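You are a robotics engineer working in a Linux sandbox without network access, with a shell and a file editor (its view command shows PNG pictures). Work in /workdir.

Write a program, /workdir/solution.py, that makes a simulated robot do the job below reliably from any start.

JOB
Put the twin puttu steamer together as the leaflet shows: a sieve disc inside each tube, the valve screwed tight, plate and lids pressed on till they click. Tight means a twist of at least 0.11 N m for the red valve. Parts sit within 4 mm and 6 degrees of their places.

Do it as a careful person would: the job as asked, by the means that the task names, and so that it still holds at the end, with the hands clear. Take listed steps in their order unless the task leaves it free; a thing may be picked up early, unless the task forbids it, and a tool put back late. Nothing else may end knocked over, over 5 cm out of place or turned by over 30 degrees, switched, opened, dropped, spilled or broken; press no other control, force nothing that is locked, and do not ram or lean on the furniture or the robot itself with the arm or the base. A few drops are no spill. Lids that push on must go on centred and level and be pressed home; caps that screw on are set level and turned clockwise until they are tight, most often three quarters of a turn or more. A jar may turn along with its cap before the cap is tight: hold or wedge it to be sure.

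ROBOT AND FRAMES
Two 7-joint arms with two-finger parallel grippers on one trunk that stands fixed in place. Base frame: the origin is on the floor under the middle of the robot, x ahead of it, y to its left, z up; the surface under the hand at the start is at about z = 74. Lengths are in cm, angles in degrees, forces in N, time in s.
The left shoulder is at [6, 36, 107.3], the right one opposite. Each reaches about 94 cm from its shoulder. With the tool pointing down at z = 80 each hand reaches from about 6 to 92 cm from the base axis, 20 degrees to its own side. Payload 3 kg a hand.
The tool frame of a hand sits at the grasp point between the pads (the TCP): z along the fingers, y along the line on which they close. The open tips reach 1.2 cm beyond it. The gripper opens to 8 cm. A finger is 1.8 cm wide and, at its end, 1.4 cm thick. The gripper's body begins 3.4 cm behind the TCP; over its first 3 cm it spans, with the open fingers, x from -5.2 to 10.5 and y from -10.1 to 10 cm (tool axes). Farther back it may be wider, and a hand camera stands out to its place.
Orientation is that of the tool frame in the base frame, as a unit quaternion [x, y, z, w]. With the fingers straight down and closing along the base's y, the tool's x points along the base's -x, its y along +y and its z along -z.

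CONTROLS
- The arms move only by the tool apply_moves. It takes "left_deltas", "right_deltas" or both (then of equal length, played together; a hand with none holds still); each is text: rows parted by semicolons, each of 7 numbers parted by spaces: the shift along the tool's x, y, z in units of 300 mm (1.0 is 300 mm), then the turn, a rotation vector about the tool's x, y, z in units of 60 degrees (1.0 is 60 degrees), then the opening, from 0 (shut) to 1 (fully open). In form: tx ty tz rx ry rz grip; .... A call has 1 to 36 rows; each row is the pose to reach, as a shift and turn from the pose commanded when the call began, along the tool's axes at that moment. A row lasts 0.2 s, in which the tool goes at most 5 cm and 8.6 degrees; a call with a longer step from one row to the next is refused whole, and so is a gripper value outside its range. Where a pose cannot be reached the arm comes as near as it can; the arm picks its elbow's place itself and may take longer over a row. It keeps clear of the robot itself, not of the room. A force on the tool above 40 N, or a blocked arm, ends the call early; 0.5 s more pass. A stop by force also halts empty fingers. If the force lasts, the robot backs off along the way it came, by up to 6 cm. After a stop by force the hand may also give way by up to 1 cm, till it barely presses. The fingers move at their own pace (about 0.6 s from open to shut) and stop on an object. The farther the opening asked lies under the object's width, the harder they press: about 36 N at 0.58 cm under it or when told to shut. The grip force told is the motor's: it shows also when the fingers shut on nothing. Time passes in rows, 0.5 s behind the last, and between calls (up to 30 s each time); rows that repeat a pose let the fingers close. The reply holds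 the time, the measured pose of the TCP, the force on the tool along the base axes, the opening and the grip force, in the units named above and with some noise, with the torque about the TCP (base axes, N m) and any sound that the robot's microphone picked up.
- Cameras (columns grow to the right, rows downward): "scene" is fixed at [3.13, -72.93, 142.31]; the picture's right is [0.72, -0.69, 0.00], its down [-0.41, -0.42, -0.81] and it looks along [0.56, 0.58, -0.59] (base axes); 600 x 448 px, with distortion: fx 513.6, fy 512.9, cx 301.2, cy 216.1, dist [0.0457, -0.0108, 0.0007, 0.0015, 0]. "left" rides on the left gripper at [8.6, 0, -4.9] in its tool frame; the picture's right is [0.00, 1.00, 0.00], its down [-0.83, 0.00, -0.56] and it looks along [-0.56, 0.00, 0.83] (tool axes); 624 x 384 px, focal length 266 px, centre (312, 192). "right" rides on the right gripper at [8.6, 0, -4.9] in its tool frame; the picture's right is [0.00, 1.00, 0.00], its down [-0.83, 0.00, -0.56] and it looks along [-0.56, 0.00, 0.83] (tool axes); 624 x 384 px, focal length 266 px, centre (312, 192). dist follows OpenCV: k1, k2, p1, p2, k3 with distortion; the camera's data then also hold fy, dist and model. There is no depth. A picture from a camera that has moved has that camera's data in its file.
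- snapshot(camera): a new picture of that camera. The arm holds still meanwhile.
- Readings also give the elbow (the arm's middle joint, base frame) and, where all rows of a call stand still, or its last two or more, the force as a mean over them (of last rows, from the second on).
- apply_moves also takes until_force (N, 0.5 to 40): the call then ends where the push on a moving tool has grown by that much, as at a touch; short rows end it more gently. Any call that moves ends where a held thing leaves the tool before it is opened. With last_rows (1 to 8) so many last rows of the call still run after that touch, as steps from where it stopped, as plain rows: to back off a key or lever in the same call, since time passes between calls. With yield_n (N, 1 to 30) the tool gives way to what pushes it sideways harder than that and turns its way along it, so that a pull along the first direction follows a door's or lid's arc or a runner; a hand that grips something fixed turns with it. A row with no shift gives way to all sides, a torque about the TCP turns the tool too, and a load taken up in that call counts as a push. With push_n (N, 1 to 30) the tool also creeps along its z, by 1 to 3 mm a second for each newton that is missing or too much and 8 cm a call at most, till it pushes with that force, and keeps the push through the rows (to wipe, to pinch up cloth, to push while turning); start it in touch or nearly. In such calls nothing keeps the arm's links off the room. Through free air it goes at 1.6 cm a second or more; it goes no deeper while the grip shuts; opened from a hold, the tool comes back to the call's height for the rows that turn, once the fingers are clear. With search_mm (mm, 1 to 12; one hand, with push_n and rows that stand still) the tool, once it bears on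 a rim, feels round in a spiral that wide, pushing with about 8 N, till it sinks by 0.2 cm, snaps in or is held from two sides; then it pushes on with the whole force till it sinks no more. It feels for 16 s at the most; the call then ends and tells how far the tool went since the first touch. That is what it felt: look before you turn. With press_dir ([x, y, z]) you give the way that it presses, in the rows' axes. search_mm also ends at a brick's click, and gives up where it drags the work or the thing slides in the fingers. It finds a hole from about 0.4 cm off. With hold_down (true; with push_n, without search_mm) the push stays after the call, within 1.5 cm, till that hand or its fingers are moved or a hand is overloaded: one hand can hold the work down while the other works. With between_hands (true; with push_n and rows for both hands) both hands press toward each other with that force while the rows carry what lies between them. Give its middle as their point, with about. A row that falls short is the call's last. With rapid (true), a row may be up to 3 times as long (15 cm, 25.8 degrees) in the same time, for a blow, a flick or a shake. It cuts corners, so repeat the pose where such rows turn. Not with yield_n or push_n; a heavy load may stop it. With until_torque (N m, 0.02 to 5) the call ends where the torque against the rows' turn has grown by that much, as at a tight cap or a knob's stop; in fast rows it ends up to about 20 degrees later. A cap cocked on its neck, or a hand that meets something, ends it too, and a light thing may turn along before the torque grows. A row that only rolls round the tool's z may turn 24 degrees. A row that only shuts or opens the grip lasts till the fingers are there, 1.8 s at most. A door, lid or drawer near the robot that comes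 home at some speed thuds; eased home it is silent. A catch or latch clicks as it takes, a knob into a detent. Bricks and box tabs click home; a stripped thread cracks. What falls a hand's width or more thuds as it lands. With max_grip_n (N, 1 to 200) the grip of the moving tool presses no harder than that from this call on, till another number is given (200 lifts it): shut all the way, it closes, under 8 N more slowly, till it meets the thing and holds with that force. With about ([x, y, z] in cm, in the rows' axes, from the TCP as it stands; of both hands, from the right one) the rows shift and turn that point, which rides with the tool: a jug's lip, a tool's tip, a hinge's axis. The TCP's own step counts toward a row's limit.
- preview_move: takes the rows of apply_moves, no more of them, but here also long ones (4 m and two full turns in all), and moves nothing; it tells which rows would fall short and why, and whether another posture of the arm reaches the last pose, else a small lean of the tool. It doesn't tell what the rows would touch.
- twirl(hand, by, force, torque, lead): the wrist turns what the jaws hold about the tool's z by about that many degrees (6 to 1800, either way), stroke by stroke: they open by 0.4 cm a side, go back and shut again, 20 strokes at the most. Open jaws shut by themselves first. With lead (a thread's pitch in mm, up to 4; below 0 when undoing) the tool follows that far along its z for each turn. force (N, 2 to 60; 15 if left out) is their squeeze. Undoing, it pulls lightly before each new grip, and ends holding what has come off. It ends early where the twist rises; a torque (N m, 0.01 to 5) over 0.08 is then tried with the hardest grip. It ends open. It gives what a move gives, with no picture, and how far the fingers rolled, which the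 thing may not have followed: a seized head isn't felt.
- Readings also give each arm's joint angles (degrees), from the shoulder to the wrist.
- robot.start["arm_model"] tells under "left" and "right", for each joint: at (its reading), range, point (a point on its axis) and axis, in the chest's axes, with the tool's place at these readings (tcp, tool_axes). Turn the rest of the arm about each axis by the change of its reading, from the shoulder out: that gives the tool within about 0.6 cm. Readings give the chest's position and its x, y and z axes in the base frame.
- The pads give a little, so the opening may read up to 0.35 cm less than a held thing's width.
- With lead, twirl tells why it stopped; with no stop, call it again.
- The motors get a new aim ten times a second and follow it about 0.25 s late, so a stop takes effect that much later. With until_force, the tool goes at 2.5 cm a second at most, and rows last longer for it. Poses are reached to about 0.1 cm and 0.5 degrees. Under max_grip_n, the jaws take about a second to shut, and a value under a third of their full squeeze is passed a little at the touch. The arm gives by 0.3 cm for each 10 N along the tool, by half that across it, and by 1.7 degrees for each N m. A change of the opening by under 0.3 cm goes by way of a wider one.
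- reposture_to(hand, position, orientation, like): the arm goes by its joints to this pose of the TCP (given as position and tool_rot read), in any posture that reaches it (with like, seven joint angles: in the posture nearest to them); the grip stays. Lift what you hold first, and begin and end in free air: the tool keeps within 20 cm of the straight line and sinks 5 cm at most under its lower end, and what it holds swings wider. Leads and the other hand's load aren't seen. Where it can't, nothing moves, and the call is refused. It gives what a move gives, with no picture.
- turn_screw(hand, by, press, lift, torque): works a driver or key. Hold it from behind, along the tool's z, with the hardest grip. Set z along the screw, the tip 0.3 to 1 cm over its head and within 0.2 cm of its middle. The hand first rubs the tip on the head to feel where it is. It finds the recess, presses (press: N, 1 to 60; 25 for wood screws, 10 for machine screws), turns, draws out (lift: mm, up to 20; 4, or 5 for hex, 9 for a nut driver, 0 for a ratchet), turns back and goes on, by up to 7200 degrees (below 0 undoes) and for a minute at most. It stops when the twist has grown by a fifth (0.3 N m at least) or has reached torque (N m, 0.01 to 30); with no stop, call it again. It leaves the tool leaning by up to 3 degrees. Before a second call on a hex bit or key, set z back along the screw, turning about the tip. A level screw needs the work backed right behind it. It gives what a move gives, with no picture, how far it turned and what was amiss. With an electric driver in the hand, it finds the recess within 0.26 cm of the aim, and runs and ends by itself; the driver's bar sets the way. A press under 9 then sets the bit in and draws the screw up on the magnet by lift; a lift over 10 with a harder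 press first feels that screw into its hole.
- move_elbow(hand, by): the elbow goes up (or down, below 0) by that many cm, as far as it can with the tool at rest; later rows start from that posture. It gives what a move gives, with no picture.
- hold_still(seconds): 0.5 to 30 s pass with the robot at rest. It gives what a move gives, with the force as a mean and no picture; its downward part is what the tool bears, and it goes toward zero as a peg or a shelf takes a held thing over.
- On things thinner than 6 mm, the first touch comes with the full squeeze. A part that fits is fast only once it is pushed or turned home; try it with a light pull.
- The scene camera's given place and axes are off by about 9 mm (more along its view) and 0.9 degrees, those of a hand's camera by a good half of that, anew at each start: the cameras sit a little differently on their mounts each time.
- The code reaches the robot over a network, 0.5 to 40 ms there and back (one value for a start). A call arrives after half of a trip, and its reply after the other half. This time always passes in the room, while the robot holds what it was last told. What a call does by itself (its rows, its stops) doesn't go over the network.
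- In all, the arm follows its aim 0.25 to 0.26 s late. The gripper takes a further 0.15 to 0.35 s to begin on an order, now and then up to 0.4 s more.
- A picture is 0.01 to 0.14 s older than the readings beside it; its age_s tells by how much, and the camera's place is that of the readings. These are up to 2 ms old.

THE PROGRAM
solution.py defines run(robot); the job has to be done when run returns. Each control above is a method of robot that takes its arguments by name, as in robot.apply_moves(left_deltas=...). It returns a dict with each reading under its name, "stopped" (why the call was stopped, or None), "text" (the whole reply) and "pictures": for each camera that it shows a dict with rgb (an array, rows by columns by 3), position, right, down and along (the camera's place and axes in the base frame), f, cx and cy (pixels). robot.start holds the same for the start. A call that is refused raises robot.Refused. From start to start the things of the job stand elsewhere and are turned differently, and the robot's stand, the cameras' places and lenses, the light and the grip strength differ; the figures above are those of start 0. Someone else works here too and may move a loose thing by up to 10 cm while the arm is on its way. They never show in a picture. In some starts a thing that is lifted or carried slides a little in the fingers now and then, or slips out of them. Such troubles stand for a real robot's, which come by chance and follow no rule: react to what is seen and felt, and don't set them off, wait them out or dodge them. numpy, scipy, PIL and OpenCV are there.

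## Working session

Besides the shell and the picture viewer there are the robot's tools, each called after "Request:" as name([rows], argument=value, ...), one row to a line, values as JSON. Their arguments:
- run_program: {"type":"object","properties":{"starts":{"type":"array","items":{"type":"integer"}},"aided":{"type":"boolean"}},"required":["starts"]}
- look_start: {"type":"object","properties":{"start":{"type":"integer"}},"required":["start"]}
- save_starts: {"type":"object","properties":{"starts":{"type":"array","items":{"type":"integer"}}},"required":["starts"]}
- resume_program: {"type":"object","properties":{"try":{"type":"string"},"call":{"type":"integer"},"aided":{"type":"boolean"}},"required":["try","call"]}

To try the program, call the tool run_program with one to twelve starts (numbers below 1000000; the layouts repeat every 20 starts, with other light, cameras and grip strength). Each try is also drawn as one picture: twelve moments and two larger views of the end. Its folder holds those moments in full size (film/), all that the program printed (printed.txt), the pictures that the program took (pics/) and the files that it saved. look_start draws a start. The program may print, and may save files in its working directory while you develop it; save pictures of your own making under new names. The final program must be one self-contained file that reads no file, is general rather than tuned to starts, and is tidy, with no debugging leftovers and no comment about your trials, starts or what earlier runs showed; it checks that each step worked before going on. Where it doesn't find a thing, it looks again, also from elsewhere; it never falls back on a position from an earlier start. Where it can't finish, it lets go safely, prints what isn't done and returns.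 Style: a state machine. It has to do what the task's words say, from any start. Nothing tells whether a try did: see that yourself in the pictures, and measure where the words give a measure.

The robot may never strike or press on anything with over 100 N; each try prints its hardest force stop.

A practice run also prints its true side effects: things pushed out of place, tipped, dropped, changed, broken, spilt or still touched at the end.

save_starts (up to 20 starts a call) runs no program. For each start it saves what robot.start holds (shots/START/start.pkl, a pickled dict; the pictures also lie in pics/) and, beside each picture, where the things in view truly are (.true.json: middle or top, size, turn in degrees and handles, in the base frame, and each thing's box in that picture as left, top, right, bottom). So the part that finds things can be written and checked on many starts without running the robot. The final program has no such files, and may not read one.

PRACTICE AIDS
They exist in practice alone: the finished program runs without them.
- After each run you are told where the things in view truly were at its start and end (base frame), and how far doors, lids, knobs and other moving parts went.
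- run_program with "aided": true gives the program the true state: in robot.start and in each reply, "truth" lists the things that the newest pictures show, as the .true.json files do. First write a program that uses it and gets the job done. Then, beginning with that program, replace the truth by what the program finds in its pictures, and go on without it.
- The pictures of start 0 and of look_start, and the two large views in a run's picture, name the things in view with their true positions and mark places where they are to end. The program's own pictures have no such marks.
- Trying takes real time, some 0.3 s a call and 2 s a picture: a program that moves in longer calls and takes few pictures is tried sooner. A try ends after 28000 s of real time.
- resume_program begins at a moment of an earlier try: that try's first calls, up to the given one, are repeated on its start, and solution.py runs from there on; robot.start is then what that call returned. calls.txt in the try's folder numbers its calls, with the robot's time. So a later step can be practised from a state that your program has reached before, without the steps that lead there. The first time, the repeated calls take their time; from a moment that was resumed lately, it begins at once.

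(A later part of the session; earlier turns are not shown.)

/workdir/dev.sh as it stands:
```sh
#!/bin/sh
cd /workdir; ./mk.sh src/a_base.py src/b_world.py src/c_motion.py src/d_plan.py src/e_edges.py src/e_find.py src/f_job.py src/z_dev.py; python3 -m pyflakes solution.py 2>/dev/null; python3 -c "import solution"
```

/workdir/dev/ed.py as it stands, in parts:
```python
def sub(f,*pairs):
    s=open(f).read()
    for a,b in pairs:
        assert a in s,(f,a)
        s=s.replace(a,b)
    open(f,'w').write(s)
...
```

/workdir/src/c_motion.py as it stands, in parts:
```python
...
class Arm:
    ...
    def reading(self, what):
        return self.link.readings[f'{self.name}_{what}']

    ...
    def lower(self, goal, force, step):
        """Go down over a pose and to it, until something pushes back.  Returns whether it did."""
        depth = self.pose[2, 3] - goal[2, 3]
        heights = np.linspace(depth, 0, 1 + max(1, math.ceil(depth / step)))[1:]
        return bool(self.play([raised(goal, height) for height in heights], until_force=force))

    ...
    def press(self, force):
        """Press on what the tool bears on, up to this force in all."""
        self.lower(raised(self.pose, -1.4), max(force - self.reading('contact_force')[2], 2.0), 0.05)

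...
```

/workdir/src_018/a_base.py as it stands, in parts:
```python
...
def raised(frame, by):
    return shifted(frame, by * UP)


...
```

```bash
cd /workdir; cat src/e_find.py src/z_dev.py
```

```text
# ------------------------------------------------------------------ finding things

SEEN = 0.45      # the least score of a thing that is there
FAINT = 0.27     # the same for one that is expected, but is partly hidden or is seen against bright metal

Sighting = namedtuple('Sighting', 'score part')


def area(x_range, y_range, step):
    return np.array([(x, y, TABLE) for x in np.arange(*x_range, step) for y in np.arange(*y_range, step)])


def score(views, parts, others=(), coarse=0.12):
    return scores(views, parts, np.zeros((1, 3)), others, coarse)[0]


def scan(views, kind, frame, spots, others, coarse):
    """The score of a part whose pose is this frame, shifted to each of the spots."""
    found = np.zeros(len(spots))
    _, cells = np.unique(np.floor(spots / (12, 12, 1)) @ (1, 1e3, 1e6), return_inverse=True)
    for cell in range(cells.max() + 1):
        middle = spots[cells == cell].mean(axis=0)
        found[cells == cell] = scores(views, [Part(kind, shifted(frame, middle))], spots[cells == cell] - middle,
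                                      others, coarse)
    return found


def peaks(spots, values, count, spacing):
    """The numbers of the best spots that lie some way apart."""
    values, chosen = values.copy(), []
    while len(chosen) < count and values.max() > 0:
        chosen.append(values.argmax())
        values[np.linalg.norm(spots - spots[chosen[-1]], axis=1) < spacing] = 0
    return chosen


def body(parts, freedom=None):
    """These parts as one body, free to move along and about the base's axes through the first of them."""
    first = parts[0]
    usual = ANYHOW if first.perched else SLIDES if first.kind.round and not first.fall else TURNS
    return Body(parts, pose(first.middle), freedom or usual)


def move(parts, motion):
    for part in parts:
        part.pose = motion @ part.pose


def turn_to_match(views, parts, turns, others=()):
    """Turn the parts together about the first one's axis by the best of these angles."""
    axes = pose(parts[0].middle)
    motions = [axes @ pose(yaw=turn) @ inverse(axes) for turn in turns]
    move(parts, max(motions, key=lambda motion: score(
        views, [Part(part.kind, motion @ part.pose) for part in parts], others, 0.6)))


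def slide_to_match(views, parts, reach, others=()):
    shifts = grid(reach, reach / 5)
    move(parts, pose(shifts[scores(views, parts, shifts, others, reach / 2.5).argmax()]))


def locate(views, parts, others, reach=0.7, freedom=None, least=SEEN):
    """Fit parts near where they are thought to be.  Returns whether they show; if not, they stay put."""
    before, top, motion = parts[0].pose, least - 0.12, None
    for slide in (False, True):
        if slide:
            slide_to_match(views, parts, reach, others)
        fit(views, [body(parts, freedom)], others)
        seen = score(views, parts, others)
        print('   locate', [part.kind.name for part in parts][:2], len(parts), 'score %.2f' % seen, np.round(parts[0].pose[:3, 3] - before[:3, 3], 2), 'turn %.1f' % gap(before, parts[0].pose)[1], 'SLID' * slide) if seen > top + .12 or not slide else 0  # DEV
        if seen > top + 0.12:
            top, motion = seen, parts[0].pose @ inverse(before)
        move(parts, before @ inverse(parts[0].pose))
    if motion is not None:
        move(parts, motion)
    return motion is not None


def sightings(views, kind, frames, spots, count, others=(), coarse=1.2):
    """The likeliest places among the spots for a thing of this kind that rests in one of these ways."""
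    values = np.array([scan(views, kind, frame, spots, others, coarse) for frame in frames])
    found = []
    for k in peaks(spots, values.max(axis=0), count, 2.5):
        part = Part(kind, shifted(frames[values[:, k].argmax()], spots[k]))
        slide_to_match(views, [part], 0.7, others)
        if kind in (POT, PLATE):
            fit(views, [body([part], SLIDES)], others, windows=(4, 3))
            turn_to_match(views, [part], np.arange(0, 180 if kind is POT else 360, 6), others)
        fit(views, [body([part])], others)
        found.append(Sighting(score(views, [part], others), part))
    return found


def strays(views, kind, spots, count, others, coarse=1.2):
    """As sightings, but for a part that may stand or lie in any way, and may rest on another thing."""
    ways = [[np.eye(4)]] + [[resting(kind, fall.lean, yaw, (0, 0, 0)) for yaw in (SPINS if fall.lean < 180 else (0,))]
                            for fall in kind.falls]
    found = [sighting for frames in ways for sighting in sightings(views, kind, frames, spots, count, others, coarse)]
    for _, part in list(found):
        perched = Part(kind, part.pose)
        perched.perched = True
        fit(views, [body([perched])], others, windows=(12, 9, 7, 5, 4, 3, 2, 1.5, 1.0))
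        found.append(Sighting(score(views, [perched], others) - 0.08, perched))
    return found


def best(found):
    """The part that was seen best, if it was seen at all."""
    top = max(found, key=lambda sighting: sighting.score, default=None)
    return top.part if top and top.score >= SEEN else None


class Eyes:
    """Takes pictures with the hands' cameras and keeps the world in step with them."""
    WORK_AREA = (24, 96), (-66, 64)

    def __init__(self, link, world, arms):
        self.link, self.world = link, world
        self.cameras = {arm.name: Camera(link.readings['pictures'][arm.name], arm.pose) for arm in arms}

    def look(self, arm):
        picture = self.link.call('snapshot', camera=arm.name)['pictures'][arm.name]
        return View(picture, self.cameras[arm.name], arm.width)

    def spot_pot(self, views):
        """Find the pot roughly, view by view, since the cameras may not agree yet."""
        spots, found = area(*self.WORK_AREA, 1.0), []
        for view in views:
            well_shown = view.inside(view.pixels(spots + POT.height * UP), 30)
            found += sightings([view], POT, [np.eye(4)], spots[well_shown], 2, coarse=2.0)
        self.world.pot = best(found)

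    def calibrate(self, views, close_views):
        """Work out how the cameras sit on the hands from the pot seen from many sides."""
        pot, cameras = self.world.pot, list(self.cameras.values())
        for camera in cameras:
            camera.error = np.eye(4)
        fit(views + close_views, [body([pot], SLIDES)], cameras=cameras, windows=(20, 15, 11, 8, 6, 4, 3))
        turn_to_match(close_views, [pot], np.arange(0, 180, 4))
        fit(views + close_views, [body([pot])], cameras=cameras, windows=(3, 2, 1.5, 1.5))
        print('   calibrated', np.round([score([view], [pot]) for view in close_views], 2), *[np.round(np.r_[c.error[:3, 3], turn_vector(c.error)], 2) for c in cameras])  # DEV
        return all(score([view], [pot]) >= SEEN for view in close_views)

    def find_leaflet(self, views):
        frames = [pose(yaw=yaw) for yaw in range(-12, 13, 4)]
        found = best(sightings(views, LEAFLET, frames, area((66, 98), (-28, 28), 1.0), 4, coarse=2.5))
        self.world.leaflet = found and Leaflet(found.pose)

    def find_steamer(self, views):
        steamer = self.world.steamer()
        if not locate(views, steamer, ()):
            slide_to_match(views, steamer, 11.0)
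            slide_to_match(views, steamer, 2.5)
            turn_to_match(views, steamer, np.arange(-45, 46, 3))
            if not locate(views, steamer, ()):
                raise Mishap('the steamer is not to be seen')

    def spots(self, kind, step):
        """Where a loose part may rest: on the table, on the plate or at one of its seats."""
        world = self.world
        spots = area(*self.WORK_AREA, step)
        spots = [spots[Obstacles(world.steamer()).distance(spots) > -0.5]]
        if world.fitted(PLATE):
            spots.append(carry(world.fitted(PLATE).pose, grid(7.5, step) + (SIEVE.seat - PLATE.seat) * UP))
        if kind is world.next_kind():
            spots += [carry(world.seat(kind, slot), grid(1.5, step)) for slot in world.open_slots(kind)]
        return np.vstack(spots)

    def adopt(self, found):
        """Note the parts that were seen best, as far as they are missing.  Returns whether none is now."""
        world = self.world
        for seen, part in sorted(found, key=lambda sighting: -sighting.score):
            taken = any(np.linalg.norm(part.middle - other.middle) < 2.0 for other in world.parts if other.kind is part.kind
                        or other.slot is None)
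            print('   ', part.kind.name, '%.2f' % seen, np.round(part.middle, 1), 'tilt %.0f' % tilt(part.pose), 'perched' * part.perched, taken) if seen > .36 else 0  # DEV
            if seen >= SEEN and world.missing(part.kind) and not taken:
                slots = world.open_slots(part.kind) if part.kind is world.next_kind() else []
                part.slot = next((slot for slot in slots if world.sits(part, slot)), None)
                part.perched = part.slot is None and (part.perched or part.middle[2] > TABLE + 8)
                world.parts.append(part)
        return not any(world.missing(kind) for kind in ORDER)

    def find_loose(self, views):
        """Search the table for all parts that are not fitted.  Returns whether none is missing."""
        world = self.world
        world.parts = world.steamer()[1:]
        spots = self.spots(None, 0.7)
        return self.adopt([sighting for kind in ORDER if world.missing(kind) for sighting in sightings(
            views, kind, [np.eye(4)], spots[spots[:, 2] == TABLE], world.missing(kind) + 2, world.steamer())])

    def find_strays(self, views, kind):
        self.adopt(strays(views, kind, self.spots(kind, 0.7), 4, self.world.things()))

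    def examine(self, views, part):
        """Make out from close by how a part stands or lies."""
        self.world.parts.remove(part)
        spots = self.spots(part.kind, 0.4)
        spots = spots[np.hypot(*(spots - part.middle)[:, :2].T) < 3.5]
        self.adopt([max(strays(views, part.kind, spots, 2, self.world.things(), 0.7), key=lambda found: found.score)])

    def find(self, view, part, least=SEEN):
        """Fit a loose part that a hand is reaching for."""
        if not locate([view], [part], self.world.things(), 1.0, least=least):
            raise Mishap(f'the {part.kind.name} is no longer where it was')

    def check_hold(self, view, arm):
        """Fit the held part, which may have slid in the fingers.  Returns whether it has, by much."""
        tool, hold, before = arm.pose, arm.hold, arm.held()
        top = score([view], [before]) + 0.04
        print('   hold', arm.load.kind.name, 'was %.2f' % (top - .04))  # DEV
        for sink, swing in itertools.product((0.0, 0.5), (0, -8, 8, -16, 16)) if top < 0.52 else [(0.0, 0)]:
            part = Part(arm.load.kind, tool @ pose((0, 0, sink), lean=swing) @ hold)
            fit([view], [Body([part], tool, (0.5, 0.05, 0.5, 3, 6, 0))], windows=(6, 4, 3, 2, 1.5, 1.0))
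            seen = score([view], [part])
            if seen > top:
                top, arm.hold = seen + 0.04, inverse(tool) @ part.pose
                print('      SLID score %.2f' % seen, np.round(arm.hold[:3, 3] - hold[:3, 3], 2), np.round(turn_vector(arm.hold @ inverse(hold)), 1))  # DEV
        distance, angle = gap(hold, arm.hold)
        return distance > 0.25 or angle > 2.0

    def track(self, view, arm):
        """Fit the steamer next to what the arm holds, then the plate by itself with all that stands on it."""
        steamer = self.world.steamer()
        others = steamer + ([arm.held()] if arm.load else [])
        if not locate([view], steamer, others, least=FAINT):
            raise Mishap('the steamer is no longer where it was')
        plate = self.world.fitted(PLATE)
        if plate:
            before = plate.pose
            locate([view], [plate], others, freedom=(0.3, 0.3, 0.1, 0, 0, 2))
            move([part for part in steamer if part.kind in ORDER[2:]], plate.pose @ inverse(before))

    def refit(self, view, arm, part):
        """Fit one part of the steamer by itself."""
        others = self.world.steamer() + ([arm.held()] if arm.load else [])
        if not locate([view], [part], others, 0.5, least=FAINT):
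            raise Mishap(f'the {part.kind.name} does not show in its place')

    def is_home(self, views, part):
        """Whether a part shows in its seat; if so, note just where it is."""
        trial, others = Part(part.kind, part.pose), self.world.things([part, *self.world.loose()])
        seen = locate(views, [trial], others, 0.5, (1, 1, 0.5, 4, 4, 0 if part.kind.round else 10), FAINT)
        print('   home', part.kind.name, seen, np.round(trial.pose[:3, 3] - self.world.seat(part.kind, part.slot)[:3, 3], 2), 'tilt %.1f' % tilt(trial.pose))  # DEV
        return seen and self.world.sits(trial, part.slot) and locate(views, [part], others, 0.5, least=FAINT)




# ---- development wrapper
import pickle as _pickle, sys as _sys, time as _time, traceback as _tb, builtins as _b
_run = run; WALL = 2400
def run(robot):
    LOG = []; out = open('out.txt', 'w'); t0 = _time.time(); jobs = []
    def pr(*a, **k):
        _b.print('[%d %.0fs]' % (len(LOG), max([e['r'].get('time', 0) for e in LOG[-4:]] + [0])), *a, file=out, flush=True)
    globals()['print'] = pr
    class Proxy:
        start = robot.start; Refused = robot.Refused
        def __getattr__(s, name):
            def f(**kw):
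                fr = _sys._getframe(1); chain = []; job = None
                while fr:
                    if isinstance(fr.f_locals.get('self'), Job): job = fr.f_locals['self']; chain.append(fr.f_code.co_name)
                    fr = fr.f_back
                if _time.time() - t0 > WALL or len(LOG) > 1100: pr('WATCHDOG'); raise SystemExit
                r = getattr(robot, name)(**kw)
                e = dict(name=name, kw=kw, state=chain[-2] if len(chain) > 1 else '', wall=_time.time() - t0,
                         r={k: v for k, v in r.items() if k not in ('pictures',) and (k != 'text' or name == 'preview_move' or r.get('stopped'))})
                if name == 'snapshot':
                    e['cam'] = {k: v for k, v in r['pictures'][kw['camera']].items() if k != 'rgb'}
                    if job:
                        w = job.world
                        e['world'] = [(p.kind.name, p.pose.copy(), p.slot) for p in [w.pot] + w.parts if p]
                        e['leaflet'] = w.leaflet and w.leaflet.pose
                        e['arms'] = {a.name: (a.load and a.load.kind.name, None if a.hold is None else a.hold.copy()) for a in job.arms}
                        pl = job.plan
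                        e['plan'] = pl and (pl.part.kind.name, pl.slot, pl.part.pose.copy())
                        e['mounts'] = {k: v.error.copy() for k, v in job.eyes.cameras.items()}
                LOG.append(e)
                if r.get('heard'): pr('heard', r['heard'])
                if r.get('stopped') and not any(k.startswith('until') for k in kw): pr('stopped', r['stopped'][:150])
                if name == 'snapshot' and job and r.get('truth'):
                    for a in job.arms:
                        if a.load:
                            c = carry(a.pose @ a.hold, (0, 0, a.load.kind.height / 2))
                            t = min(r['truth'], key=lambda t: np.linalg.norm(t['centre'] - c)); pr('      true held', t['name'], np.round(a.pose[:3, :3].T @ (t['centre'] - c), 2), t['tilt'])
                if len(LOG) % 25 == 0: _pickle.dump(LOG, open('log.pkl', 'wb'))
                return r
            return f
    try: _run(Proxy())
    except SystemExit: pass
    except Exception: pr(_tb.format_exc())
    pr('END wall %.0f' % (_time.time() - t0))
    _pickle.dump(LOG, open('log.pkl', 'wb'))
```

```bash
cd /workdir; cat src/f_job.py
```

```text
# ------------------------------------------------------------------ the job

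SURVEYS = (((55, 40, 0), (77, 38, 0), (65, 18, 0)),          # x, y to the hand's side, yaw away from that side
           ((42, 14, 30), (72, 8, -25), (56, 54, -30), (80, 28, 35)))
CALIBRATION = ((-70, 0, 25), (0, 28, 22), (80, 0, 25), (20, 0, 36))      # yaw as above, lean, distance
PROBES = [(0, 0, 0)] + [carry(pose(yaw=yaw), (radius, 0, 0)) for radius, step in ((0.12, 60), (0.23, 45))
                        for yaw in range(0, 360, step)]
CLOSE_LOOKS = ((-40, 10, 22), (50, 10, 22))
TIGHT = 0.2
PITCH = 0.1
STROKE, LEAST_TURN, MOST_TURN = 240, 600, 1600     # of the valve
MOST_STEPS, MOST_MISHAPS = 300, 16


class Job:
    """The state machine: each state does one step, checks it and returns the next state."""

    def __init__(self, robot):
        self.link = Link(robot)
        self.arms = [Arm(self.link, name) for name in ('left', 'right')]
        self.world = World()
        self.eyes = Eyes(self.link, self.world, self.arms)
        self.views = []          # the latest pictures of the table
        self.plan = None         # the Transfer under way
        self.tightening = None
        self.doubtful = set()    # kinds of part that may have fallen over
        self.faults = []         # what the last look found amiss
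        self.screwed = 0.0       # how far the valve has been turned
        self.calibrated = self.tight = self.borne_down = False

    def run(self):
        state, mishaps = self.survey, 0
        for _ in range(MOST_STEPS):
            try:
                state = state()
            except Mishap as mishap:
                print(f'{state.__name__}: {mishap}')
                mishaps += 1
                state = self.recover if mishaps <= MOST_MISHAPS else None
            if not state:
                break
        self.finish()

    # -------------------------------------------------------------- helpers

    def other(self, arm):
        return self.arms[1 - self.arms.index(arm)]

    def go(self, arm, goal):
        arm.travel(goal, self.world.obstacles([arm.load]))

    def park(self, arm):
        if max(gap(arm.pose, arm.parking)) > 3:
            self.go(arm, arm.parking)
        if max(abs(arm.joints[2]), abs(arm.joints[4])) > 45:
            self.link.call('reposture_to', hand=arm.name, position=arm.parking[:3, 3].tolist(),
                           orientation=Rotation.from_matrix(arm.parking[:3, :3]).as_quat().tolist(), like=arm.rest)

    def view_from(self, arm, frame):
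        arm.opening = FULL_OPENING
        with suppress(OutOfReach):
            self.go(arm, raised(frame, max(0, arm.clear_height(frame, self.world.obstacles()) - frame[2, 3])))
        return self.eyes.look(arm)

    def sweep(self, spots):
        """Pictures of the table from high above."""
        return [self.view_from(arm, vantage((x, y * arm.side, TABLE), 47.4, -yaw * arm.side, 20))
                for arm in self.arms for x, y, yaw in spots]

    def circle(self, arm, point, stations):
        """Pictures of a point from several sides."""
        self.park(self.other(arm))
        bearing = arm.bearing(pose(point))
        views = []
        for yaw, lean, distance in stations:
            frames = [vantage(point, distance - 3 * ease / 4, bearing - (yaw * arm.side) * (1 - ease / 8), lean / (1 + ease))
                      for ease in range(5)]
            frame = next((frame for frame in frames if strain(arm, frame) < 3.5), None)
            views += [] if frame is None else [self.view_from(arm, frame)]
        return views

    def nearer_arm(self, point):
        return self.arms[0 if point[1] > 0 else 1]

    def clicks_owed(self):
        return sum(bool(part.kind.presses) for part in self.world.steamer()) - self.link.clicks

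    def pick_pose(self):
        return self.plan.part.pose @ self.plan.grasp

    def target(self):
        plan = self.plan
        return plan.place if plan.slot is None else self.world.seat(plan.part.kind, plan.slot) @ plan.place

    def over_target(self, height):
        """The tool pose that has the held part this far over where it is to go."""
        return raised(self.target(), height) @ inverse(self.plan.arm.hold)

    def make_room(self, planner, wanted=()):
        """Plan to set a part down elsewhere, one in the way or a wanted one, so that the planner finds a way."""
        world = self.world
        blockers = [part for part in world.loose() if part not in wanted]
        if planner(blockers):
            for part in sorted(blockers, key=lambda part: part.kind.height):
                if planner([other for other in blockers if other is not part]):
                    blockers.remove(part)
        else:
            blockers = []
        for part in blockers + list(wanted):
            home = part.pose
            for spot in free_spots(world, part)[:8]:
                helpful = []
                for place in table_target(part.kind, spot, part.fall.lean if part.fall else 0).places:
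                    if part.fall or not part.kind.round or not helpful:
                        part.pose = place
                        helps = planner([other for other in blockers if other is not part])
                    helpful += [place] if helps else []
                part.pose = home
                self.plan = helpful and plan_transfer(world, self.arms, part, [Target(None, helpful)])
                if self.plan:
                    return self.approach
        raise Mishap('found no way to do the next step')

    def targets(self, part):
        """Where a part should go next: to one of its seats or, if it has fallen over, onto the table on its way up."""
        if part.fall:
            return [table_target(part.kind, spot, part.fall.lean - part.fall.turn)
                    for spot in free_spots(self.world, part)[:3]]
        return [seat_target(part.kind, slot, self.later_cost(slot) if part.kind is PLATE else 0)
                for slot in self.world.open_slots(part.kind)]

    def later_cost(self, slot):
        """How hard the valve will be to tighten with the plate this way round."""
        for without, extra in ((self.world.loose(PLATE), 0.0), (self.world.loose(), 8.0)):
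            plan = plan_tightening(self.world, self.arms, self.world.seat(PLATE, slot), without)
            if plan:
                return plan.cost + extra
        return 40.0

    # -------------------------------------------------------------- looking round

    def survey(self):
        self.views = self.sweep(SURVEYS[0])
        return self.take_stock if self.calibrated else self.calibrate

    def calibrate(self):
        self.eyes.spot_pot(self.views)
        if not self.world.pot:
            self.eyes.spot_pot(self.sweep(SURVEYS[1]))
        if not self.world.pot:
            raise Mishap('the pot is not to be seen')
        rim = carry(self.world.pot.pose, POT.height * UP)
        close_views = [view for arm in self.arms for view in self.circle(arm, rim, CALIBRATION)]
        self.calibrated = self.eyes.calibrate(self.views, close_views)
        if not self.calibrated:
            raise Mishap('the pictures of the pot do not agree')
        self.park(self.arms[-1])
        return self.take_stock

    def take_stock(self):
        """Find everything; for what is missing, look again from elsewhere and for other ways that it may lie."""
        world, eyes = self.world, self.eyes
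        for again in (False, True):
            if again:
                self.views += self.sweep(SURVEYS[1])
            eyes.find_steamer(self.views)
            if not world.leaflet:
                eyes.find_leaflet(self.views)
            if eyes.find_loose(self.views) and world.leaflet:
                return self.examine
        top = carry(world.pot.pose, POT.height * UP)
        self.views += self.circle(self.nearer_arm(top), top, CLOSE_LOOKS)
        for kind in filter(world.missing, ORDER):
            eyes.find_strays(self.views, kind)
            self.doubtful.add(kind)
        return self.examine

    def examine(self):
        for part in self.world.loose():
            if part.kind in self.doubtful:
                views = self.circle(self.nearer_arm(part.middle), part.middle, CLOSE_LOOKS)
                if views:
                    self.eyes.examine(views, part)
        self.doubtful.clear()
        return self.choose

    def choose(self):
        """Plan the next step of the leaflet."""
        world, kind = self.world, self.world.next_kind()
        self.plan = None
        if self.clicks_owed() > 0 and not self.borne_down and not (kind and world.fitted(TUBE)):
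            return self.bear_down
        if world.fitted(VALVE) and not self.tight:
            def planner(without):
                return plan_tightening(world, self.arms, world.fitted(PLATE).pose, without)
            self.tightening = planner([])
            return self.wedge_pot if self.tightening else self.make_room(planner)
        if not kind:
            return self.inspect
        if not world.loose(kind):
            raise Mishap(f'no {kind.name} is to be seen')
        wanted = [part for part in world.loose(kind) if part.perched] or world.loose(kind)
        targets = {part: self.targets(part) for part in wanted}

        def planner(without):
            plans = [plan_transfer(world, self.arms, part, targets[part], without) for part in wanted]
            return min(filter(None, plans), key=lambda plan: plan.cost, default=None)
        self.plan = planner([])
        return self.approach if self.plan else self.make_room(planner, wanted)

    # -------------------------------------------------------------- moving a part

    def approach(self):
        arm, part = self.plan.arm, self.plan.part
        part.pose = self.plan.pick
        print('==', part.kind.name, arm.name, self.plan.slot, 'cost %.1f' % self.plan.cost, np.round(angles(self.pick_pose() @ DOWN)), np.round(angles(self.target() @ self.plan.grasp @ DOWN)))  # DEV
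        self.park(self.other(arm))
        arm.opening = (part.fall or part.kind).opening
        self.go(arm, raised(self.pick_pose(), LOOK_HEIGHT))
        self.eyes.find(self.eyes.look(arm), part)
        arm.glide(raised(self.pick_pose(), 3.5))
        self.eyes.find(self.eyes.look(arm), part)
        return self.grasp

    def grasp(self):
        arm, part = self.plan.arm, self.plan.part
        least, most = (part.fall or part.kind).width
        arm.descend(self.pick_pose())
        arm.grip(0)
        if not least < arm.width < most:
            raise Mishap(f'the fingers shut to {arm.width} cm on the {part.kind.name}')
        self.eyes.find(self.eyes.look(arm), part, FAINT)
        arm.take(part)
        return self.set_down if self.plan.slot is None else self.bring

    def set_down(self):
        arm, part = self.plan.arm, self.plan.part
        self.go(arm, self.over_target(2.0))
        self.eyes.check_hold(self.eyes.look(arm), arm)
        arm.glide(self.over_target(1.2))
        arm.lower(self.over_target(-0.6), 2.5, 0.1)
        opening = (part.fall or part.kind).opening
        part.pose, part.perched, arm.load = self.target(), False, None
        arm.grip(opening)
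        arm.glide(raised(arm.pose, LOOK_HEIGHT))
        self.doubtful.add(part.kind)
        return self.examine

    def bring(self):
        arm = self.plan.arm
        self.go(arm, self.over_target(arm.load.kind.entry + 4))
        view = self.eyes.look(arm)
        self.eyes.check_hold(view, arm)
        self.eyes.track(view, arm)
        return self.seat

    def seat(self):
        """Lower the part into its seat; where it stops short, lift it and try a little to the side."""
        arm, kind = self.plan.arm, self.plan.part.kind
        for probe in PROBES:
            for _ in range(3):
                arm.glide(self.over_target(kind.entry + 0.9))
                view = self.eyes.look(arm)
                if not self.eyes.check_hold(view, arm):
                    break
            self.eyes.track(view, arm)
            if kind is LID:
                self.eyes.refit(view, arm, self.world.fitted(TUBE, self.plan.slot))
            arm.glide(shifted(self.over_target(kind.entry + 0.35), probe))
            goal, clicks = shifted(self.over_target(-0.4), probe), self.link.clicks
            if kind is GASKET:
                goal[2, 3] = TABLE + POT.height + TIP + 0.15
            touched = arm.lower(goal, 2.5 if kind is VALVE else 3.5, 0.1)
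            print('   seat', kind.name, touched, 'off', np.round(arm.pose[:3, 3] - self.over_target(0)[:3, 3], 2), arm.reading('contact_force'))  # DEV
            if self.link.clicks > clicks:
                return self.release
            if arm.pose[2, 3] - self.over_target(0)[2, 3] < kind.slack:
                return self.press
        raise Mishap(f'the {kind.name} does not go in')

    def press(self):
        arm, clicks = self.plan.arm, self.link.clicks
        for force in self.plan.part.kind.presses:
            if self.link.clicks <= clicks:
                arm.press(force)
                print('   press', force, self.link.clicks, np.round(arm.pose[:3, 3] - self.over_target(0)[:3, 3], 2), arm.reading('contact_force'))  # DEV
        return self.release

    def release(self):
        arm, part = self.plan.arm, self.plan.part
        part.pose, part.slot, part.perched = self.world.seat(part.kind, self.plan.slot), self.plan.slot, False
        arm.load, self.borne_down = None, False
        arm.grip(part.kind.release)
        arm.glide(raised(arm.pose, 6), 1.5)
        latched = part.kind.presses and self.clicks_owed() <= 0
        if not self.eyes.is_home([self.eyes.look(arm)], part) and not latched:
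            part.slot = None
            raise Mishap(f'the {part.kind.name} does not sit in its place')
        return self.choose

    def bear_down(self):
        """Press on both sockets, or on both lids, with the fingertips, to make a latch take that has not."""
        world, self.borne_down = self.world, True
        top, opening = (LID, 2 * SOCKETS[0][0] - 1.4) if world.fitted(LID) else (PLATE, 0.0)
        poses = [pose((0, 0, top.seat + top.height - PLATE.seat + TIP), yaw) @ DOWN for yaw in (90, -90)]
        plate = world.fitted(PLATE)
        arm, over = min(itertools.product(self.arms, poses), key=lambda way: strain(way[0], plate.pose @ way[1], 6))
        self.park(self.other(arm))
        arm.opening = opening
        self.go(arm, raised(plate.pose @ over, 6))
        self.eyes.track(self.eyes.look(arm), arm)
        arm.glide(raised(plate.pose @ over, 2))
        arm.lower(raised(plate.pose @ over, -0.5), 3.0, 0.1)
        arm.press(PLATE.presses[-1])
        arm.glide(raised(arm.pose, 6))
        return self.choose

    # -------------------------------------------------------------- the valve

    def valve_pose(self):
        """The turning hand's pose at the start of a stroke."""
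        arm, valve = self.tightening.turner, self.world.fitted(VALVE)
        return pose(carry(valve.pose, VALVE.holds[0][:3]), arm.bearing(valve.pose) + arm.twist_range[1] - 25) @ DOWN

    def screw(self, by, step, torque):
        """Turn the held valve clockwise, following its thread.  Returns whether the twist rose by this torque."""
        arm = self.tightening.turner
        turns = [arm.pose @ pose((0, 0, angle * PITCH / 360), angle) for angle in np.arange(step, by + 0.1, step)]
        return 'torque' in (arm.play(turns, until_torque=torque) or '')

    def wedge_pot(self):
        holder, wedge = self.tightening.holder, self.world.pot.pose @ self.tightening.wedge
        self.park(self.tightening.turner)
        holder.opening = 0.0
        self.go(holder, raised(wedge, LOOK_HEIGHT))
        if score([self.eyes.look(holder)], self.world.steamer(), coarse=0.5) < FAINT:
            raise Mishap('the steamer is no longer where it was')
        holder.descend(wedge)
        return self.reach_valve

    def reach_valve(self):
        arm = self.tightening.turner
        arm.opening = VALVE.release
        self.go(arm, raised(self.valve_pose(), 6))
        self.eyes.track(self.eyes.look(arm), arm)
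        arm.descend(self.valve_pose(), 3.0)
        self.eyes.track(self.eyes.look(arm), arm)
        return self.turn_valve

    def turn_valve(self):
        """One stroke; where the twist rises, go on slowly till the valve is tight."""
        arm, valve = self.tightening.turner, self.world.fitted(VALVE)
        arm.settle(self.valve_pose())
        arm.grip(0)
        if not VALVE.width[0] < arm.width < VALVE.width[1]:
            raise Mishap(f'the fingers shut to {arm.width} cm on the valve')
        first = arm.heading(arm.pose)[0]
        rose = self.screw(STROKE, 10, TIGHT / 2)
        stiff = rose and self.screw(min(70, STROKE + 40 - first + arm.heading(arm.pose)[0]), 2, TIGHT)
        turned = first - arm.heading(arm.pose)[0]
        print('   stroke turned %.0f z %.2f w %.2f' % (turned, arm.pose[2, 3], arm.width), rose, stiff, arm.reading('torque'), self.tightening.holder.reading('contact_force'))  # DEV
        self.screwed += turned
        self.tight = stiff and self.screwed > LEAST_TURN
        valve.pose = raised(valve.pose, -turned * PITCH / 360)
        if not self.tight and (stiff or self.screwed > MOST_TURN):
            return self.unscrew
        arm.grip(VALVE.release)
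        if self.tight:
            return self.leave_valve
        arm.follow(arm.line(arm.pose, arm.pose @ pose(yaw=-turned), 1.0, 22.0))
        return self.turn_valve

    def unscrew(self):
        """Take off a valve that has stuck early or never comes tight, to set it on afresh."""
        arm, valve = self.tightening.turner, self.world.fitted(VALVE)
        self.link.call('twirl', hand=arm.name, by=-min(self.screwed + 360, 1800), force=30, lead=-10 * PITCH)
        self.screwed = 0.0
        if arm.reading('gripper_force') > 5 and VALVE.width[0] < arm.width < VALVE.width[1]:
            valve.pose, valve.slot = arm.pose @ inverse(pose(VALVE.holds[0][:3]) @ DOWN), None
            arm.take(valve)
        else:
            arm.grip(VALVE.release)
        return self.leave_valve

    def leave_valve(self):
        arm, holder = self.tightening.turner, self.tightening.holder
        arm.glide(raised(arm.pose, LOOK_HEIGHT))
        view = self.eyes.look(arm)
        self.park(arm)
        holder.glide(raised(holder.pose, LOOK_HEIGHT))
        self.park(holder)
        if not self.tight:
            raise Mishap('the valve did not run onto its thread properly')
        self.eyes.find_steamer([view])
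        return self.choose

    # -------------------------------------------------------------- the end, and mishaps

    def inspect(self):
        middle = carry(self.world.pot.pose, 16 * UP)
        views = [view for arm in self.arms for view in self.circle(arm, middle, ((0, 0, 30),))]
        self.eyes.find_steamer(views)
        self.faults = [f'the {part.kind.name} does not show in its place' for part in self.world.parts
                       if part.kind not in (GASKET, SIEVE) and not self.eyes.is_home(views, part)]
        return None

    def put_back(self, arm):
        """Set the held part down on the table, the way up that it was."""
        part = arm.load
        lean = part.fall.lean if part.fall else 0
        ways = [placing(self.world, arm, part, inverse(arm.hold), table_target(part.kind, spot, lean))
                for spot in free_spots(self.world, part)[:6]]
        _, place = min(ways, key=lambda way: way[0])
        self.plan = Transfer(0.0, arm, part, part.pose, inverse(arm.hold), None, place)
        self.set_down()

    def withdraw(self):
        """Put back what is held, open the fingers and take both hands away, the one nearer the pot first."""
        pot = self.world.pot
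        for arm in sorted(self.arms, key=lambda arm: apart(arm.pose, pot.pose) if pot else 0):
            if arm.load:
                self.put_back(arm)
            if arm.opening == 0 and arm.width > 0.5:
                arm.grip(min(arm.width + 1.2, FULL_OPENING))
            self.park(arm)

    def recover(self):
        """Start afresh from a new look round, minded to do the step that failed in some other way."""
        arm = self.link.last_arm
        if arm:
            arm.shunned.append(arm.aim)
        if self.plan:
            self.doubtful.add(self.plan.part.kind)
        self.withdraw()
        return self.survey

    def finish(self):
        try:
            self.withdraw()
        except Mishap as mishap:
            self.faults.append(str(mishap))
        undone = [f'a {kind.name} is not fitted' for kind in ORDER if self.world.open_slots(kind)]
        undone += ['the valve is not tight'] * (not self.tight)
        undone += ['the plate or a lid has not clicked'] * (self.clicks_owed() > 0)
        print('Not done: ' + '; '.join(undone + self.faults) if undone or self.faults else 'The steamer is put together.')


def run(robot):
    Job(robot).run()
```

```bash
cd /workdir; cat dev/ed.py; cat dev/vis.py; cat dev/rep.py; cat dev/calls.py; ls dev runs shots | head -150
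```

```text
def sub(f,*pairs):
    s=open(f).read()
    for a,b in pairs:
        assert a in s,(f,a)
        s=s.replace(a,b)
    open(f,'w').write(s)
def between(f,a,b,new):
    s=open(f).read(); i=s.index(a); j=s.index(b,i) if b else len(s); open(f,'w').write(s[:i]+new+s[j:])
exec(''.join(open('/workdir/src/'+f).read() for f in ['a_base.py','b_world.py','c_motion.py','d_plan.py','e_edges.py','e_find.py']))
exec(open('/workdir/dev/data.py').read())
import time,sys,os
np.set_printoptions(suppress=True,linewidth=200)
KINDS={k.name:k for k in (POT,)+ORDER}; BYT={NAMES[k]:v for k,v in KINDS.items()}
def cameras_of(start):
    d=pickle.load(open(f'/workdir/shots/{start%20}/start.pkl','rb')); out={}
    for a in('left','right'):
        t=pose(d[a+'_position']); t[:3,:3]=Rotation.from_quat(d[a+'_tool_rot']).as_matrix(); out[a]=Camera(d['pictures'][a],t)
    return out
def tpart(t):
    return Part(BYT[t['name']],pose((*t['centre'][:2],t['foot_top_z'][0]),t['yaw']))
def draw(view,parts,others=(),scale=3,crop=None,label=''):
    im=cv2.resize(view.rgb.astype(np.uint8),None,fx=scale,fy=scale,interpolation=cv2.INTER_CUBIC)
    for p in parts:
        P,N,O,W=matches(view,p,[o for o in list(parts)+list(others) if o is not p],1.5); uv=view.pixels(P)
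        for q,w,o in zip(uv,W,O): cv2.circle(im,tuple(np.round(((q+.5)*scale-.5)*16).astype(int)),16,(0,255,0) if w>.4 and abs(o)<1 else (255,0,255),-1,cv2.LINE_AA,4)
    if crop is not None:
        c=np.clip(view.pixels(np.array(crop[0])),np.array(crop[1:])/2,view.size-np.array(crop[1:])/2); x,y=((c-np.array(crop[1:])/2)*scale).astype(int); im=im[y:y+int(crop[2]*scale),x:x+int(crop[1]*scale)].copy()
    cv2.putText(im,label,(3,14),0,.5,(255,255,0),1); return im
def sheet(ims,cols,name='m'):
    H=max(i.shape[0] for i in ims);W=max(i.shape[1] for i in ims); o=np.zeros((H*((len(ims)+cols-1)//cols),W*cols,3),np.uint8)
    for k,i in enumerate(ims): o[H*(k//cols):H*(k//cols)+i.shape[0],W*(k%cols):W*(k%cols)+i.shape[1]]=i
    Image.fromarray(o).save(f'/workdir/view/{name}.png')
exec(open('/workdir/dev/vis.py').read())
def tool_of(r,a):
    t=pose(r[a+'_position']); t[:3,:3]=Rotation.from_quat(r[a+'_tool_rot']).as_matrix(); return t
def replay(run):
    S=shots(run); out=[]; L=pickle.load(open(f'/workdir/runs/{run}/log.pkl','rb')); last={}; tools={}
    for i,e in enumerate(L):
        last.update(e['r'])
        if e['name']=='snapshot': tools[i+1]=tool_of(last,e['kw']['camera'])
    C={s['cam']:Camera(s['pic'],tools[s['index']]) for s in S[::-1]}
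    for k in C: C[k].error=S[-1]['e']['mounts'][k]
    for s in S:
        e=s['e']; v=View(s['pic'],C[s['cam']],s['w']); v.s=s; v.index=s['index']; v.state=s['state']; v.arm_pose=tools[v.index]
        v.world=[]
        for n,p,slot in e['world']: q=Part(KINDS[n],p.copy()); q.slot=slot; v.world.append(q)
        n,h=e['arms'][s['cam']]; v.held=n and Part(KINDS[n],v.arm_pose@h); v.hold=h
        v.steamer=[p for p in v.world if p.slot is not None or p.kind is POT]
        v.true=[t for t in s['truth'] or [] if t['name'] in BYT]; out.append(v)
    return out
def truth_of(v,part):
    c=carry(part.pose,(0,0,part.kind.height/2)); T=[t for t in v.true if BYT[t['name']] is part.kind]
    return min(T,key=lambda t:np.linalg.norm(t['centre']-c)) if T else None
if __name__=='__main__':
    ims=[]; R={}
    for a in sys.argv[1:]:
        run,i=a.split(':'); R[run]=R.get(run) or replay(run); v=[v for v in R[run] if v.index==int(i)][0]
        ims.append(draw(v,v.steamer+([v.held] if v.held else [p for p in v.world if p not in v.steamer]),scale=1.5 if len(sys.argv)<6 else 1,label=a+' '+v.state))
    sheet(ims,2 if len(sys.argv)<6 else 3)
import pickle,sys,numpy as np
np.set_printoptions(suppress=True,linewidth=200,precision=2)
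from scipy.spatial.transform import Rotation as R
L=pickle.load(open(f'/workdir/runs/{sys.argv[1]}/log.pkl','rb'))
a,b=int(sys.argv[2]),int(sys.argv[3]); J=len(sys.argv)>4
for i in range(a,min(b+1,len(L)+1)):
    e=L[i-1]; r=e['r']; kw=e['kw']
    arm=kw.get('camera') or kw.get('hand') or ('left' if 'left_deltas' in kw else 'right')
    if e['name']=='snapshot': print(i,e['state'],'snapshot',arm); continue
    n=len(kw.get(arm+'_deltas','').split(';'))
    m=R.from_quat(r[arm+'_tool_rot']).as_matrix()@np.diag([-1,1,-1]); ang=R.from_matrix(m).as_euler('ZYX',degrees=True)
    print(i,e['state'],e['name'][:5],arm,n,{k:v for k,v in kw.items() if not k.endswith('deltas') and k not in('hand','like','position','orientation')},'t%.0f'%r['time'],r[arm+'_position'],np.round(ang),'w',r[arm+'_gripper_width'],'F',r[arm+'_contact_force'],'T',r[arm+'_torque'],r.get('heard') or '',(r.get('stopped') or '')[:200], (r[arm+'_joint angles'],r[arm+'_elbow']) if J else '')
dev:
aid.py
cal014.pkl
calls.py
caltrue.pkl
data.py
e1.py
e10.py
e11.py
e2.py
e3.py
e4.py
e5.py
e6.py
e7.py
e8.py
e9.py
ed.py
lib0.py
mont.py
rep.py
slips.py
t1.py
t10.py
t11.py
t12.py
t13.py
t14.py
t15.py
t2.py
t3.py
t4.py
t5.py
t6.py
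t7.py
t8.py
t9.py
tplan.py
tplan2.py
trace.py
vis.py
widths.py

runs:
002_start0
003_start0
004_start0
005_start0
006_start0
007_start0
008_start0
009_start0
010_start0
011_start0
012_start0
013_start0
014_start0
014_start1
014_start13
014_start17
014_start19
014_start2
014_start3
014_start4
014_start5
014_start6
014_start7
014_start9
015_start0
016_start20
016_start21
016_start22
016_start23
016_start25
016_start27
016_start29
016_start33
016_start37
016_start39
017_start40
017_start41
017_start43
017_start45
018_start46
018_start47
018_start48
018_start49
018_start50
018_start51
018_start52
018_start54
018_start55
018_start56

shots:
0
1
10
11
12
13
14
15
16
17
18
19
2
3
4
5
6
7
8
9
```

```bash
cd /workdir; cat dev/data.py; cat dev/tplan2.py; python3 - <<'E'
import sys; sys.path.insert(0,'dev')
from ed import *
sub('src/c_motion.py',("self.lower(raised(self.pose, -1.4), max(force - self.reading('contact_force')[2], 2.0), 0.05)","self.lower(raised(self.pose, -2.1), max(force - self.reading('contact_force')[2], 2.0), 0.062)"))
E
./dev.sh; ls shots/0 shots/0/pics
```

```text
import pickle,glob,numpy as np,cv2
from PIL import Image
NAMES = {'pot': 'puttu pot', 'gasket': 'orange gasket', 'sieve': 'sieve disc', 'tube': 'puttu tube', 'plate': 'socket plate', 'valve': 'red valve', 'lid': 'tube lid'}
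def shots(run):
    """list of dict(pic, cam, state, truth, w, index, e) for a run folder"""
    d=glob.glob(f'/workdir/runs/{run}')[0]; L=pickle.load(open(d+'/log.pkl','rb')); out=[]
    if 'tag' in L[0]: return [dict(pic=l['pic'],cam=l['cam'],state=l['tag'],truth=l['truth'],w=l['w'],index=i,e=None) for i,l in enumerate(L)]
    fs=sorted((f for f in glob.glob(d+'/pics/*.png') if '/000_' not in f),key=lambda f:int(f.split('/')[-1].split('_')[0])); w={'left':8,'right':8}; k=0
    for i,e in enumerate(L):
        for a in w: w[a]=e['r'].get(a+'_gripper_width',w[a])
        if e['name']=='snapshot':
            c=e['kw']['camera']; out.append(dict(pic=dict(e['cam'],rgb=np.array(Image.open(fs[k]).convert('RGB'))),cam=c,state=e['state'],truth=e['r'].get('truth'),w=w[c],index=i+1,e=e)); k+=1
    return out
def alltruth(S):
    T=[]
    for s in S: T+=[t for t in s['truth'] if not any(u['name']==t['name'] and np.linalg.norm(np.subtract(u['centre'],t['centre']))<2 for u in T)]
    return T
import sys,pickle,glob,json,time
exec(''.join(open('/workdir/src/'+f).read() for f in ['a_base.py','b_world.py','c_motion.py','d_plan.py','e_truth.py','f_job.py']))
class Rb: pass
r=Rb(); r.start=pickle.load(open(f'/workdir/shots/0/start.pkl','rb')); j=Job(r)
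for a in j.arms:
  for lean in (-31,-45,-59):
    f=pose((57.9,-3.6,74),-4)@pose((-11.2,0,6),0,lean)@DOWN
    p=a.posture(f); print(a.name,lean,np.round(p[:3]),np.round(p.links[[0,-1]]).tolist(),strain(a,f,12),np.round(a.posture(raised(f,12))[:3]))
shots/0:
pics
start.pkl

shots/0/pics:
000_left.json
000_left.png
000_left.true.json
000_right.json
000_right.png
000_right.true.json
000_scene.json
000_scene.png
000_scene.true.json
```

```bash
cd /workdir; cat dev/tplan.py | head -40; python3 -c "
import json
for c in ('scene',):
    for t in json.load(open('shots/0/pics/000_%s.true.json'%c)): print(t)
" | cut -c1-400
```

```text
import sys,pickle,glob,json,time
exec(''.join(open('/workdir/src/'+f).read() for f in ['a_base.py','b_world.py','c_motion.py','d_plan.py','e_truth.py','f_job.py']))
class Rb: pass
for s in map(int,sys.argv[1:]):
    r=Rb(); r.start=pickle.load(open(f'/workdir/shots/{s}/start.pkl','rb'))
    views=[]
    for f in glob.glob(f'/workdir/shots/{s}/pics/*.true.json'):
        x=json.load(open(f)); views.append(x if isinstance(x,list) else x.get('things',x))
    for f in glob.glob(f'/workdir/runs/014_start{s}/log.pkl'): views+=[l['truth'] for l in pickle.load(open(f,'rb'))]
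    if not any(t['name']=='leaflet' for v in views for t in v): views.append([dict(name='leaflet',centre=[99,-5,87],yaw=-90)])
    j=Job(r); j.eyes.survey(views); o=[]; t0=time.time()
    for k in range(16):
        try: st=j.choose().__name__
        except Mishap as m: o.append('FAIL %s'%m); break
        p=j.plan
        if st=='inspect': break
        if st=='wedge_pot':
            f=j.world.pot.pose@p.wedge; j.tight=True; o.append('H:%s lean%.0f tw%.0f bend%.0f roll%.0f sw%.0f c%.1f'%(p.holder.name[0]+' skew%.0f'%(wrap(2*angles(p.wedge@DOWN)[0])/2),angles(f@DOWN)[1],p.holder.posture(f).twist,*p.holder.posture(f)[3:],p.cost)); continue
        a=j.pick_pose(); b=j.target()@p.grasp
        (p.spot is not None or p.part.kind is PLATE) and o.append('%s%s:%s %.0f %.0f>%.0f c%.1f'%('ASIDE ' if p.spot is not None else '',p.part.kind.name[0],p.arm.name[0],angles(a@DOWN)[1],p.arm.posture(a).twist,p.arm.posture(b).twist,p.cost))
        if p.spot is None: p.part.pose=j.world.seat(p.part.kind,p.slot); p.part.slot=p.slot
        else: p.part.pose=p.spot
    print(s,'%.1fs'%(time.time()-t0),' | '.join(o))
time_s
things
```

```bash
cd /workdir; python3 -c "
import json
for t in json.load(open('shots/0/pics/000_scene.true.json'))['things']: print(t)
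" | cut -c1-330; cat src/e_truth.py | head -40
```

```text
{'name': 'puttu pot', 'centre': [57.9, -3.6, 78.7], 'size': [24.4, 18.0, 9.5], 'yaw': 176.0, 'tilt': 0, 'foot_top_z': [74.0, 83.5], 'box': [209, 179, 316, 258]}
{'name': 'orange gasket', 'centre': [69.8, -27.9, 74.8], 'size': [16.4, 16.4, 1.5], 'yaw': -90.0, 'tilt': 0, 'foot_top_z': [74.0, 75.5], 'box': [350, 236, 434, 291]}
{'name': 'sieve disc', 'centre': [71.7, 38.9, 75.8], 'size': [4.4, 4.4, 3.6], 'yaw': -94.0, 'tilt': 0, 'foot_top_z': [74.0, 77.6], 'box': [196, 135, 212, 152]}
{'name': 'puttu tube', 'centre': [50.4, -22.9, 80.7], 'size': [5.5, 5.5, 13.5], 'yaw': -106.0, 'tilt': 0, 'foot_top_z': [74.0, 87.5], 'box': [287, 233, 319, 311]}
{'name': 'sieve disc', 'centre': [57.6, 38.2, 75.8], 'size': [4.4, 4.4, 3.6], 'yaw': 147.0, 'tilt': 0, 'foot_top_z': [74.0, 77.6], 'box': [153, 153, 170, 170]}
{'name': 'puttu tube', 'centre': [67.6, -48.1, 80.7], 'size': [5.5, 5.5, 13.5], 'yaw': -107.0, 'tilt': 0, 'foot_top_z': [74.0, 87.5], 'box': [460, 259, 511, 340]}
{'name': 'socket plate', 'centre': [61.4, 20.7, 75.8], 'size': [16.4, 16.4, 3.6], 'yaw': -63.0, 'tilt': 0, 'foot_top_z': [74.0, 77.6], 'box': [177, 165, 246, 201]}
{'name': 'red valve', 'centre': [39.7, 10.1, 75.3], 'size': [2.6, 2.6, 2.6], 'yaw': 168.0, 'tilt': 0, 'foot_top_z': [74.0, 76.6], 'box': [148, 231, 163, 247]}
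{'name': 'tube lid', 'centre': [49.6, -35.8, 75.5], 'size': [6.0, 6.0, 3.1], 'yaw': 179.0, 'tilt': 0, 'foot_top_z': [74.0, 77.1], 'box': [335, 326, 371, 357]}
{'name': 'tube lid', 'centre': [52.7, -51.5, 75.5], 'size': [6.0, 6.0, 3.1], 'yaw': 128.0, 'tilt': 0, 'foot_top_z': [74.0, 77.1], 'box': [423, 371, 465, 408]}
{'name': 'leaflet', 'centre': [87.0, -6.3, 87.3], 'size': [42.0, 19.3, 26.5], 'yaw': -90.0, 'tilt': 0, 'foot_top_z': [74.0, 100.5], 'box': [277, 78, 477, 244]}
CAMERA_MOUNT = np.array([8.6, 0.0, -4.9]); CAMERA_ALONG = np.array([-0.5619, 0, 0.8272])
NAMES = {'pot': 'puttu pot', 'gasket': 'orange gasket', 'sieve': 'sieve disc', 'tube': 'puttu tube', 'plate': 'socket plate', 'valve': 'red valve', 'lid': 'tube lid'}
def true_pose(t, kind):
    return pose((t['centre'][0], t['centre'][1], t['foot_top_z'][0]), t['yaw'] if kind in (POT, PLATE) else 0)
class Eyes:
    def __init__(s, link, world): s.link, s.world = link, world
    def look(s, arm): return s.link.call('snapshot', camera=arm.name)['truth']
    def of(s, T, kind): return [t for t in T if t['name'] == NAMES[kind.name]]
    def near(s, T, kind, frame):
        c = carry(frame, (0, 0, kind.height / 2))
        return min(s.of(T, kind), key=lambda t: np.linalg.norm(np.array(t['centre']) - c), default=None)
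    def survey(s, views):
        w = s.world; T = []
        for v in views[::-1]:
            T += [t for t in v if not any(u['name'] == t['name'] and np.linalg.norm(np.subtract(u['centre'], t['centre'])) < 2 for u in T)]
        if not w.pot: w.pot = Part(POT, true_pose(s.of(T, POT)[0], POT))
        else: s.track_steamer(T, None)
        lf = [t for t in T if t['name'] == 'leaflet'][0]
        w.leaflet = Leaflet(pose((*lf['centre'][:2], TABLE), lf['yaw'] + 90) @ pose((-9.65, 0, 0)))
        w.parts = [p for p in w.parts if p.slot is not None]
        for kind in ORDER:
            for t in s.of(T, kind):
                if apart(true_pose(t, kind), w.pot.pose) > 9:
                    if t['tilt'] > 10: print('TIPPED', t); raise SystemExit
                    w.parts.append(Part(kind, true_pose(t, kind)))
    def find(s, T, part):
        t = s.near(T, part.kind, part.pose)
        if t is None or apart(true_pose(t, part.kind), part.pose) > 12: return False
        if apart(true_pose(t, part.kind), part.pose) > 1: print('MOVED', part.kind.name, apart(true_pose(t, part.kind), part.pose))
        part.pose = true_pose(t, part.kind); return True
    def note_hold(s, T, arm): s.check_hold(T, arm, True)
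    def check_hold(s, T, arm, quiet=False):
        kind = arm.load.kind; now = arm.pose @ arm.hold; t = s.near(T, kind, now)
        if t is None: return
        d = np.array(t['centre']) - carry(now, (0, 0, kind.height / 2))
        if np.linalg.norm(d) > .15 or t['tilt'] > 1: print('SLID', kind.name, np.round(arm.pose[:3, :3].T @ d, 2), 'tilt', t['tilt'])
        if quiet or np.linalg.norm(d) > .12: now = shifted(now, d)
        if kind is PLATE: now = pose(now[:3, 3], wrap(t['yaw'] - angles(now)[0])) @ pose() @ shifted(now, -now[:3, 3])
        arm.hold = inverse(arm.pose) @ now
    def track_steamer(s, T, arm):
```

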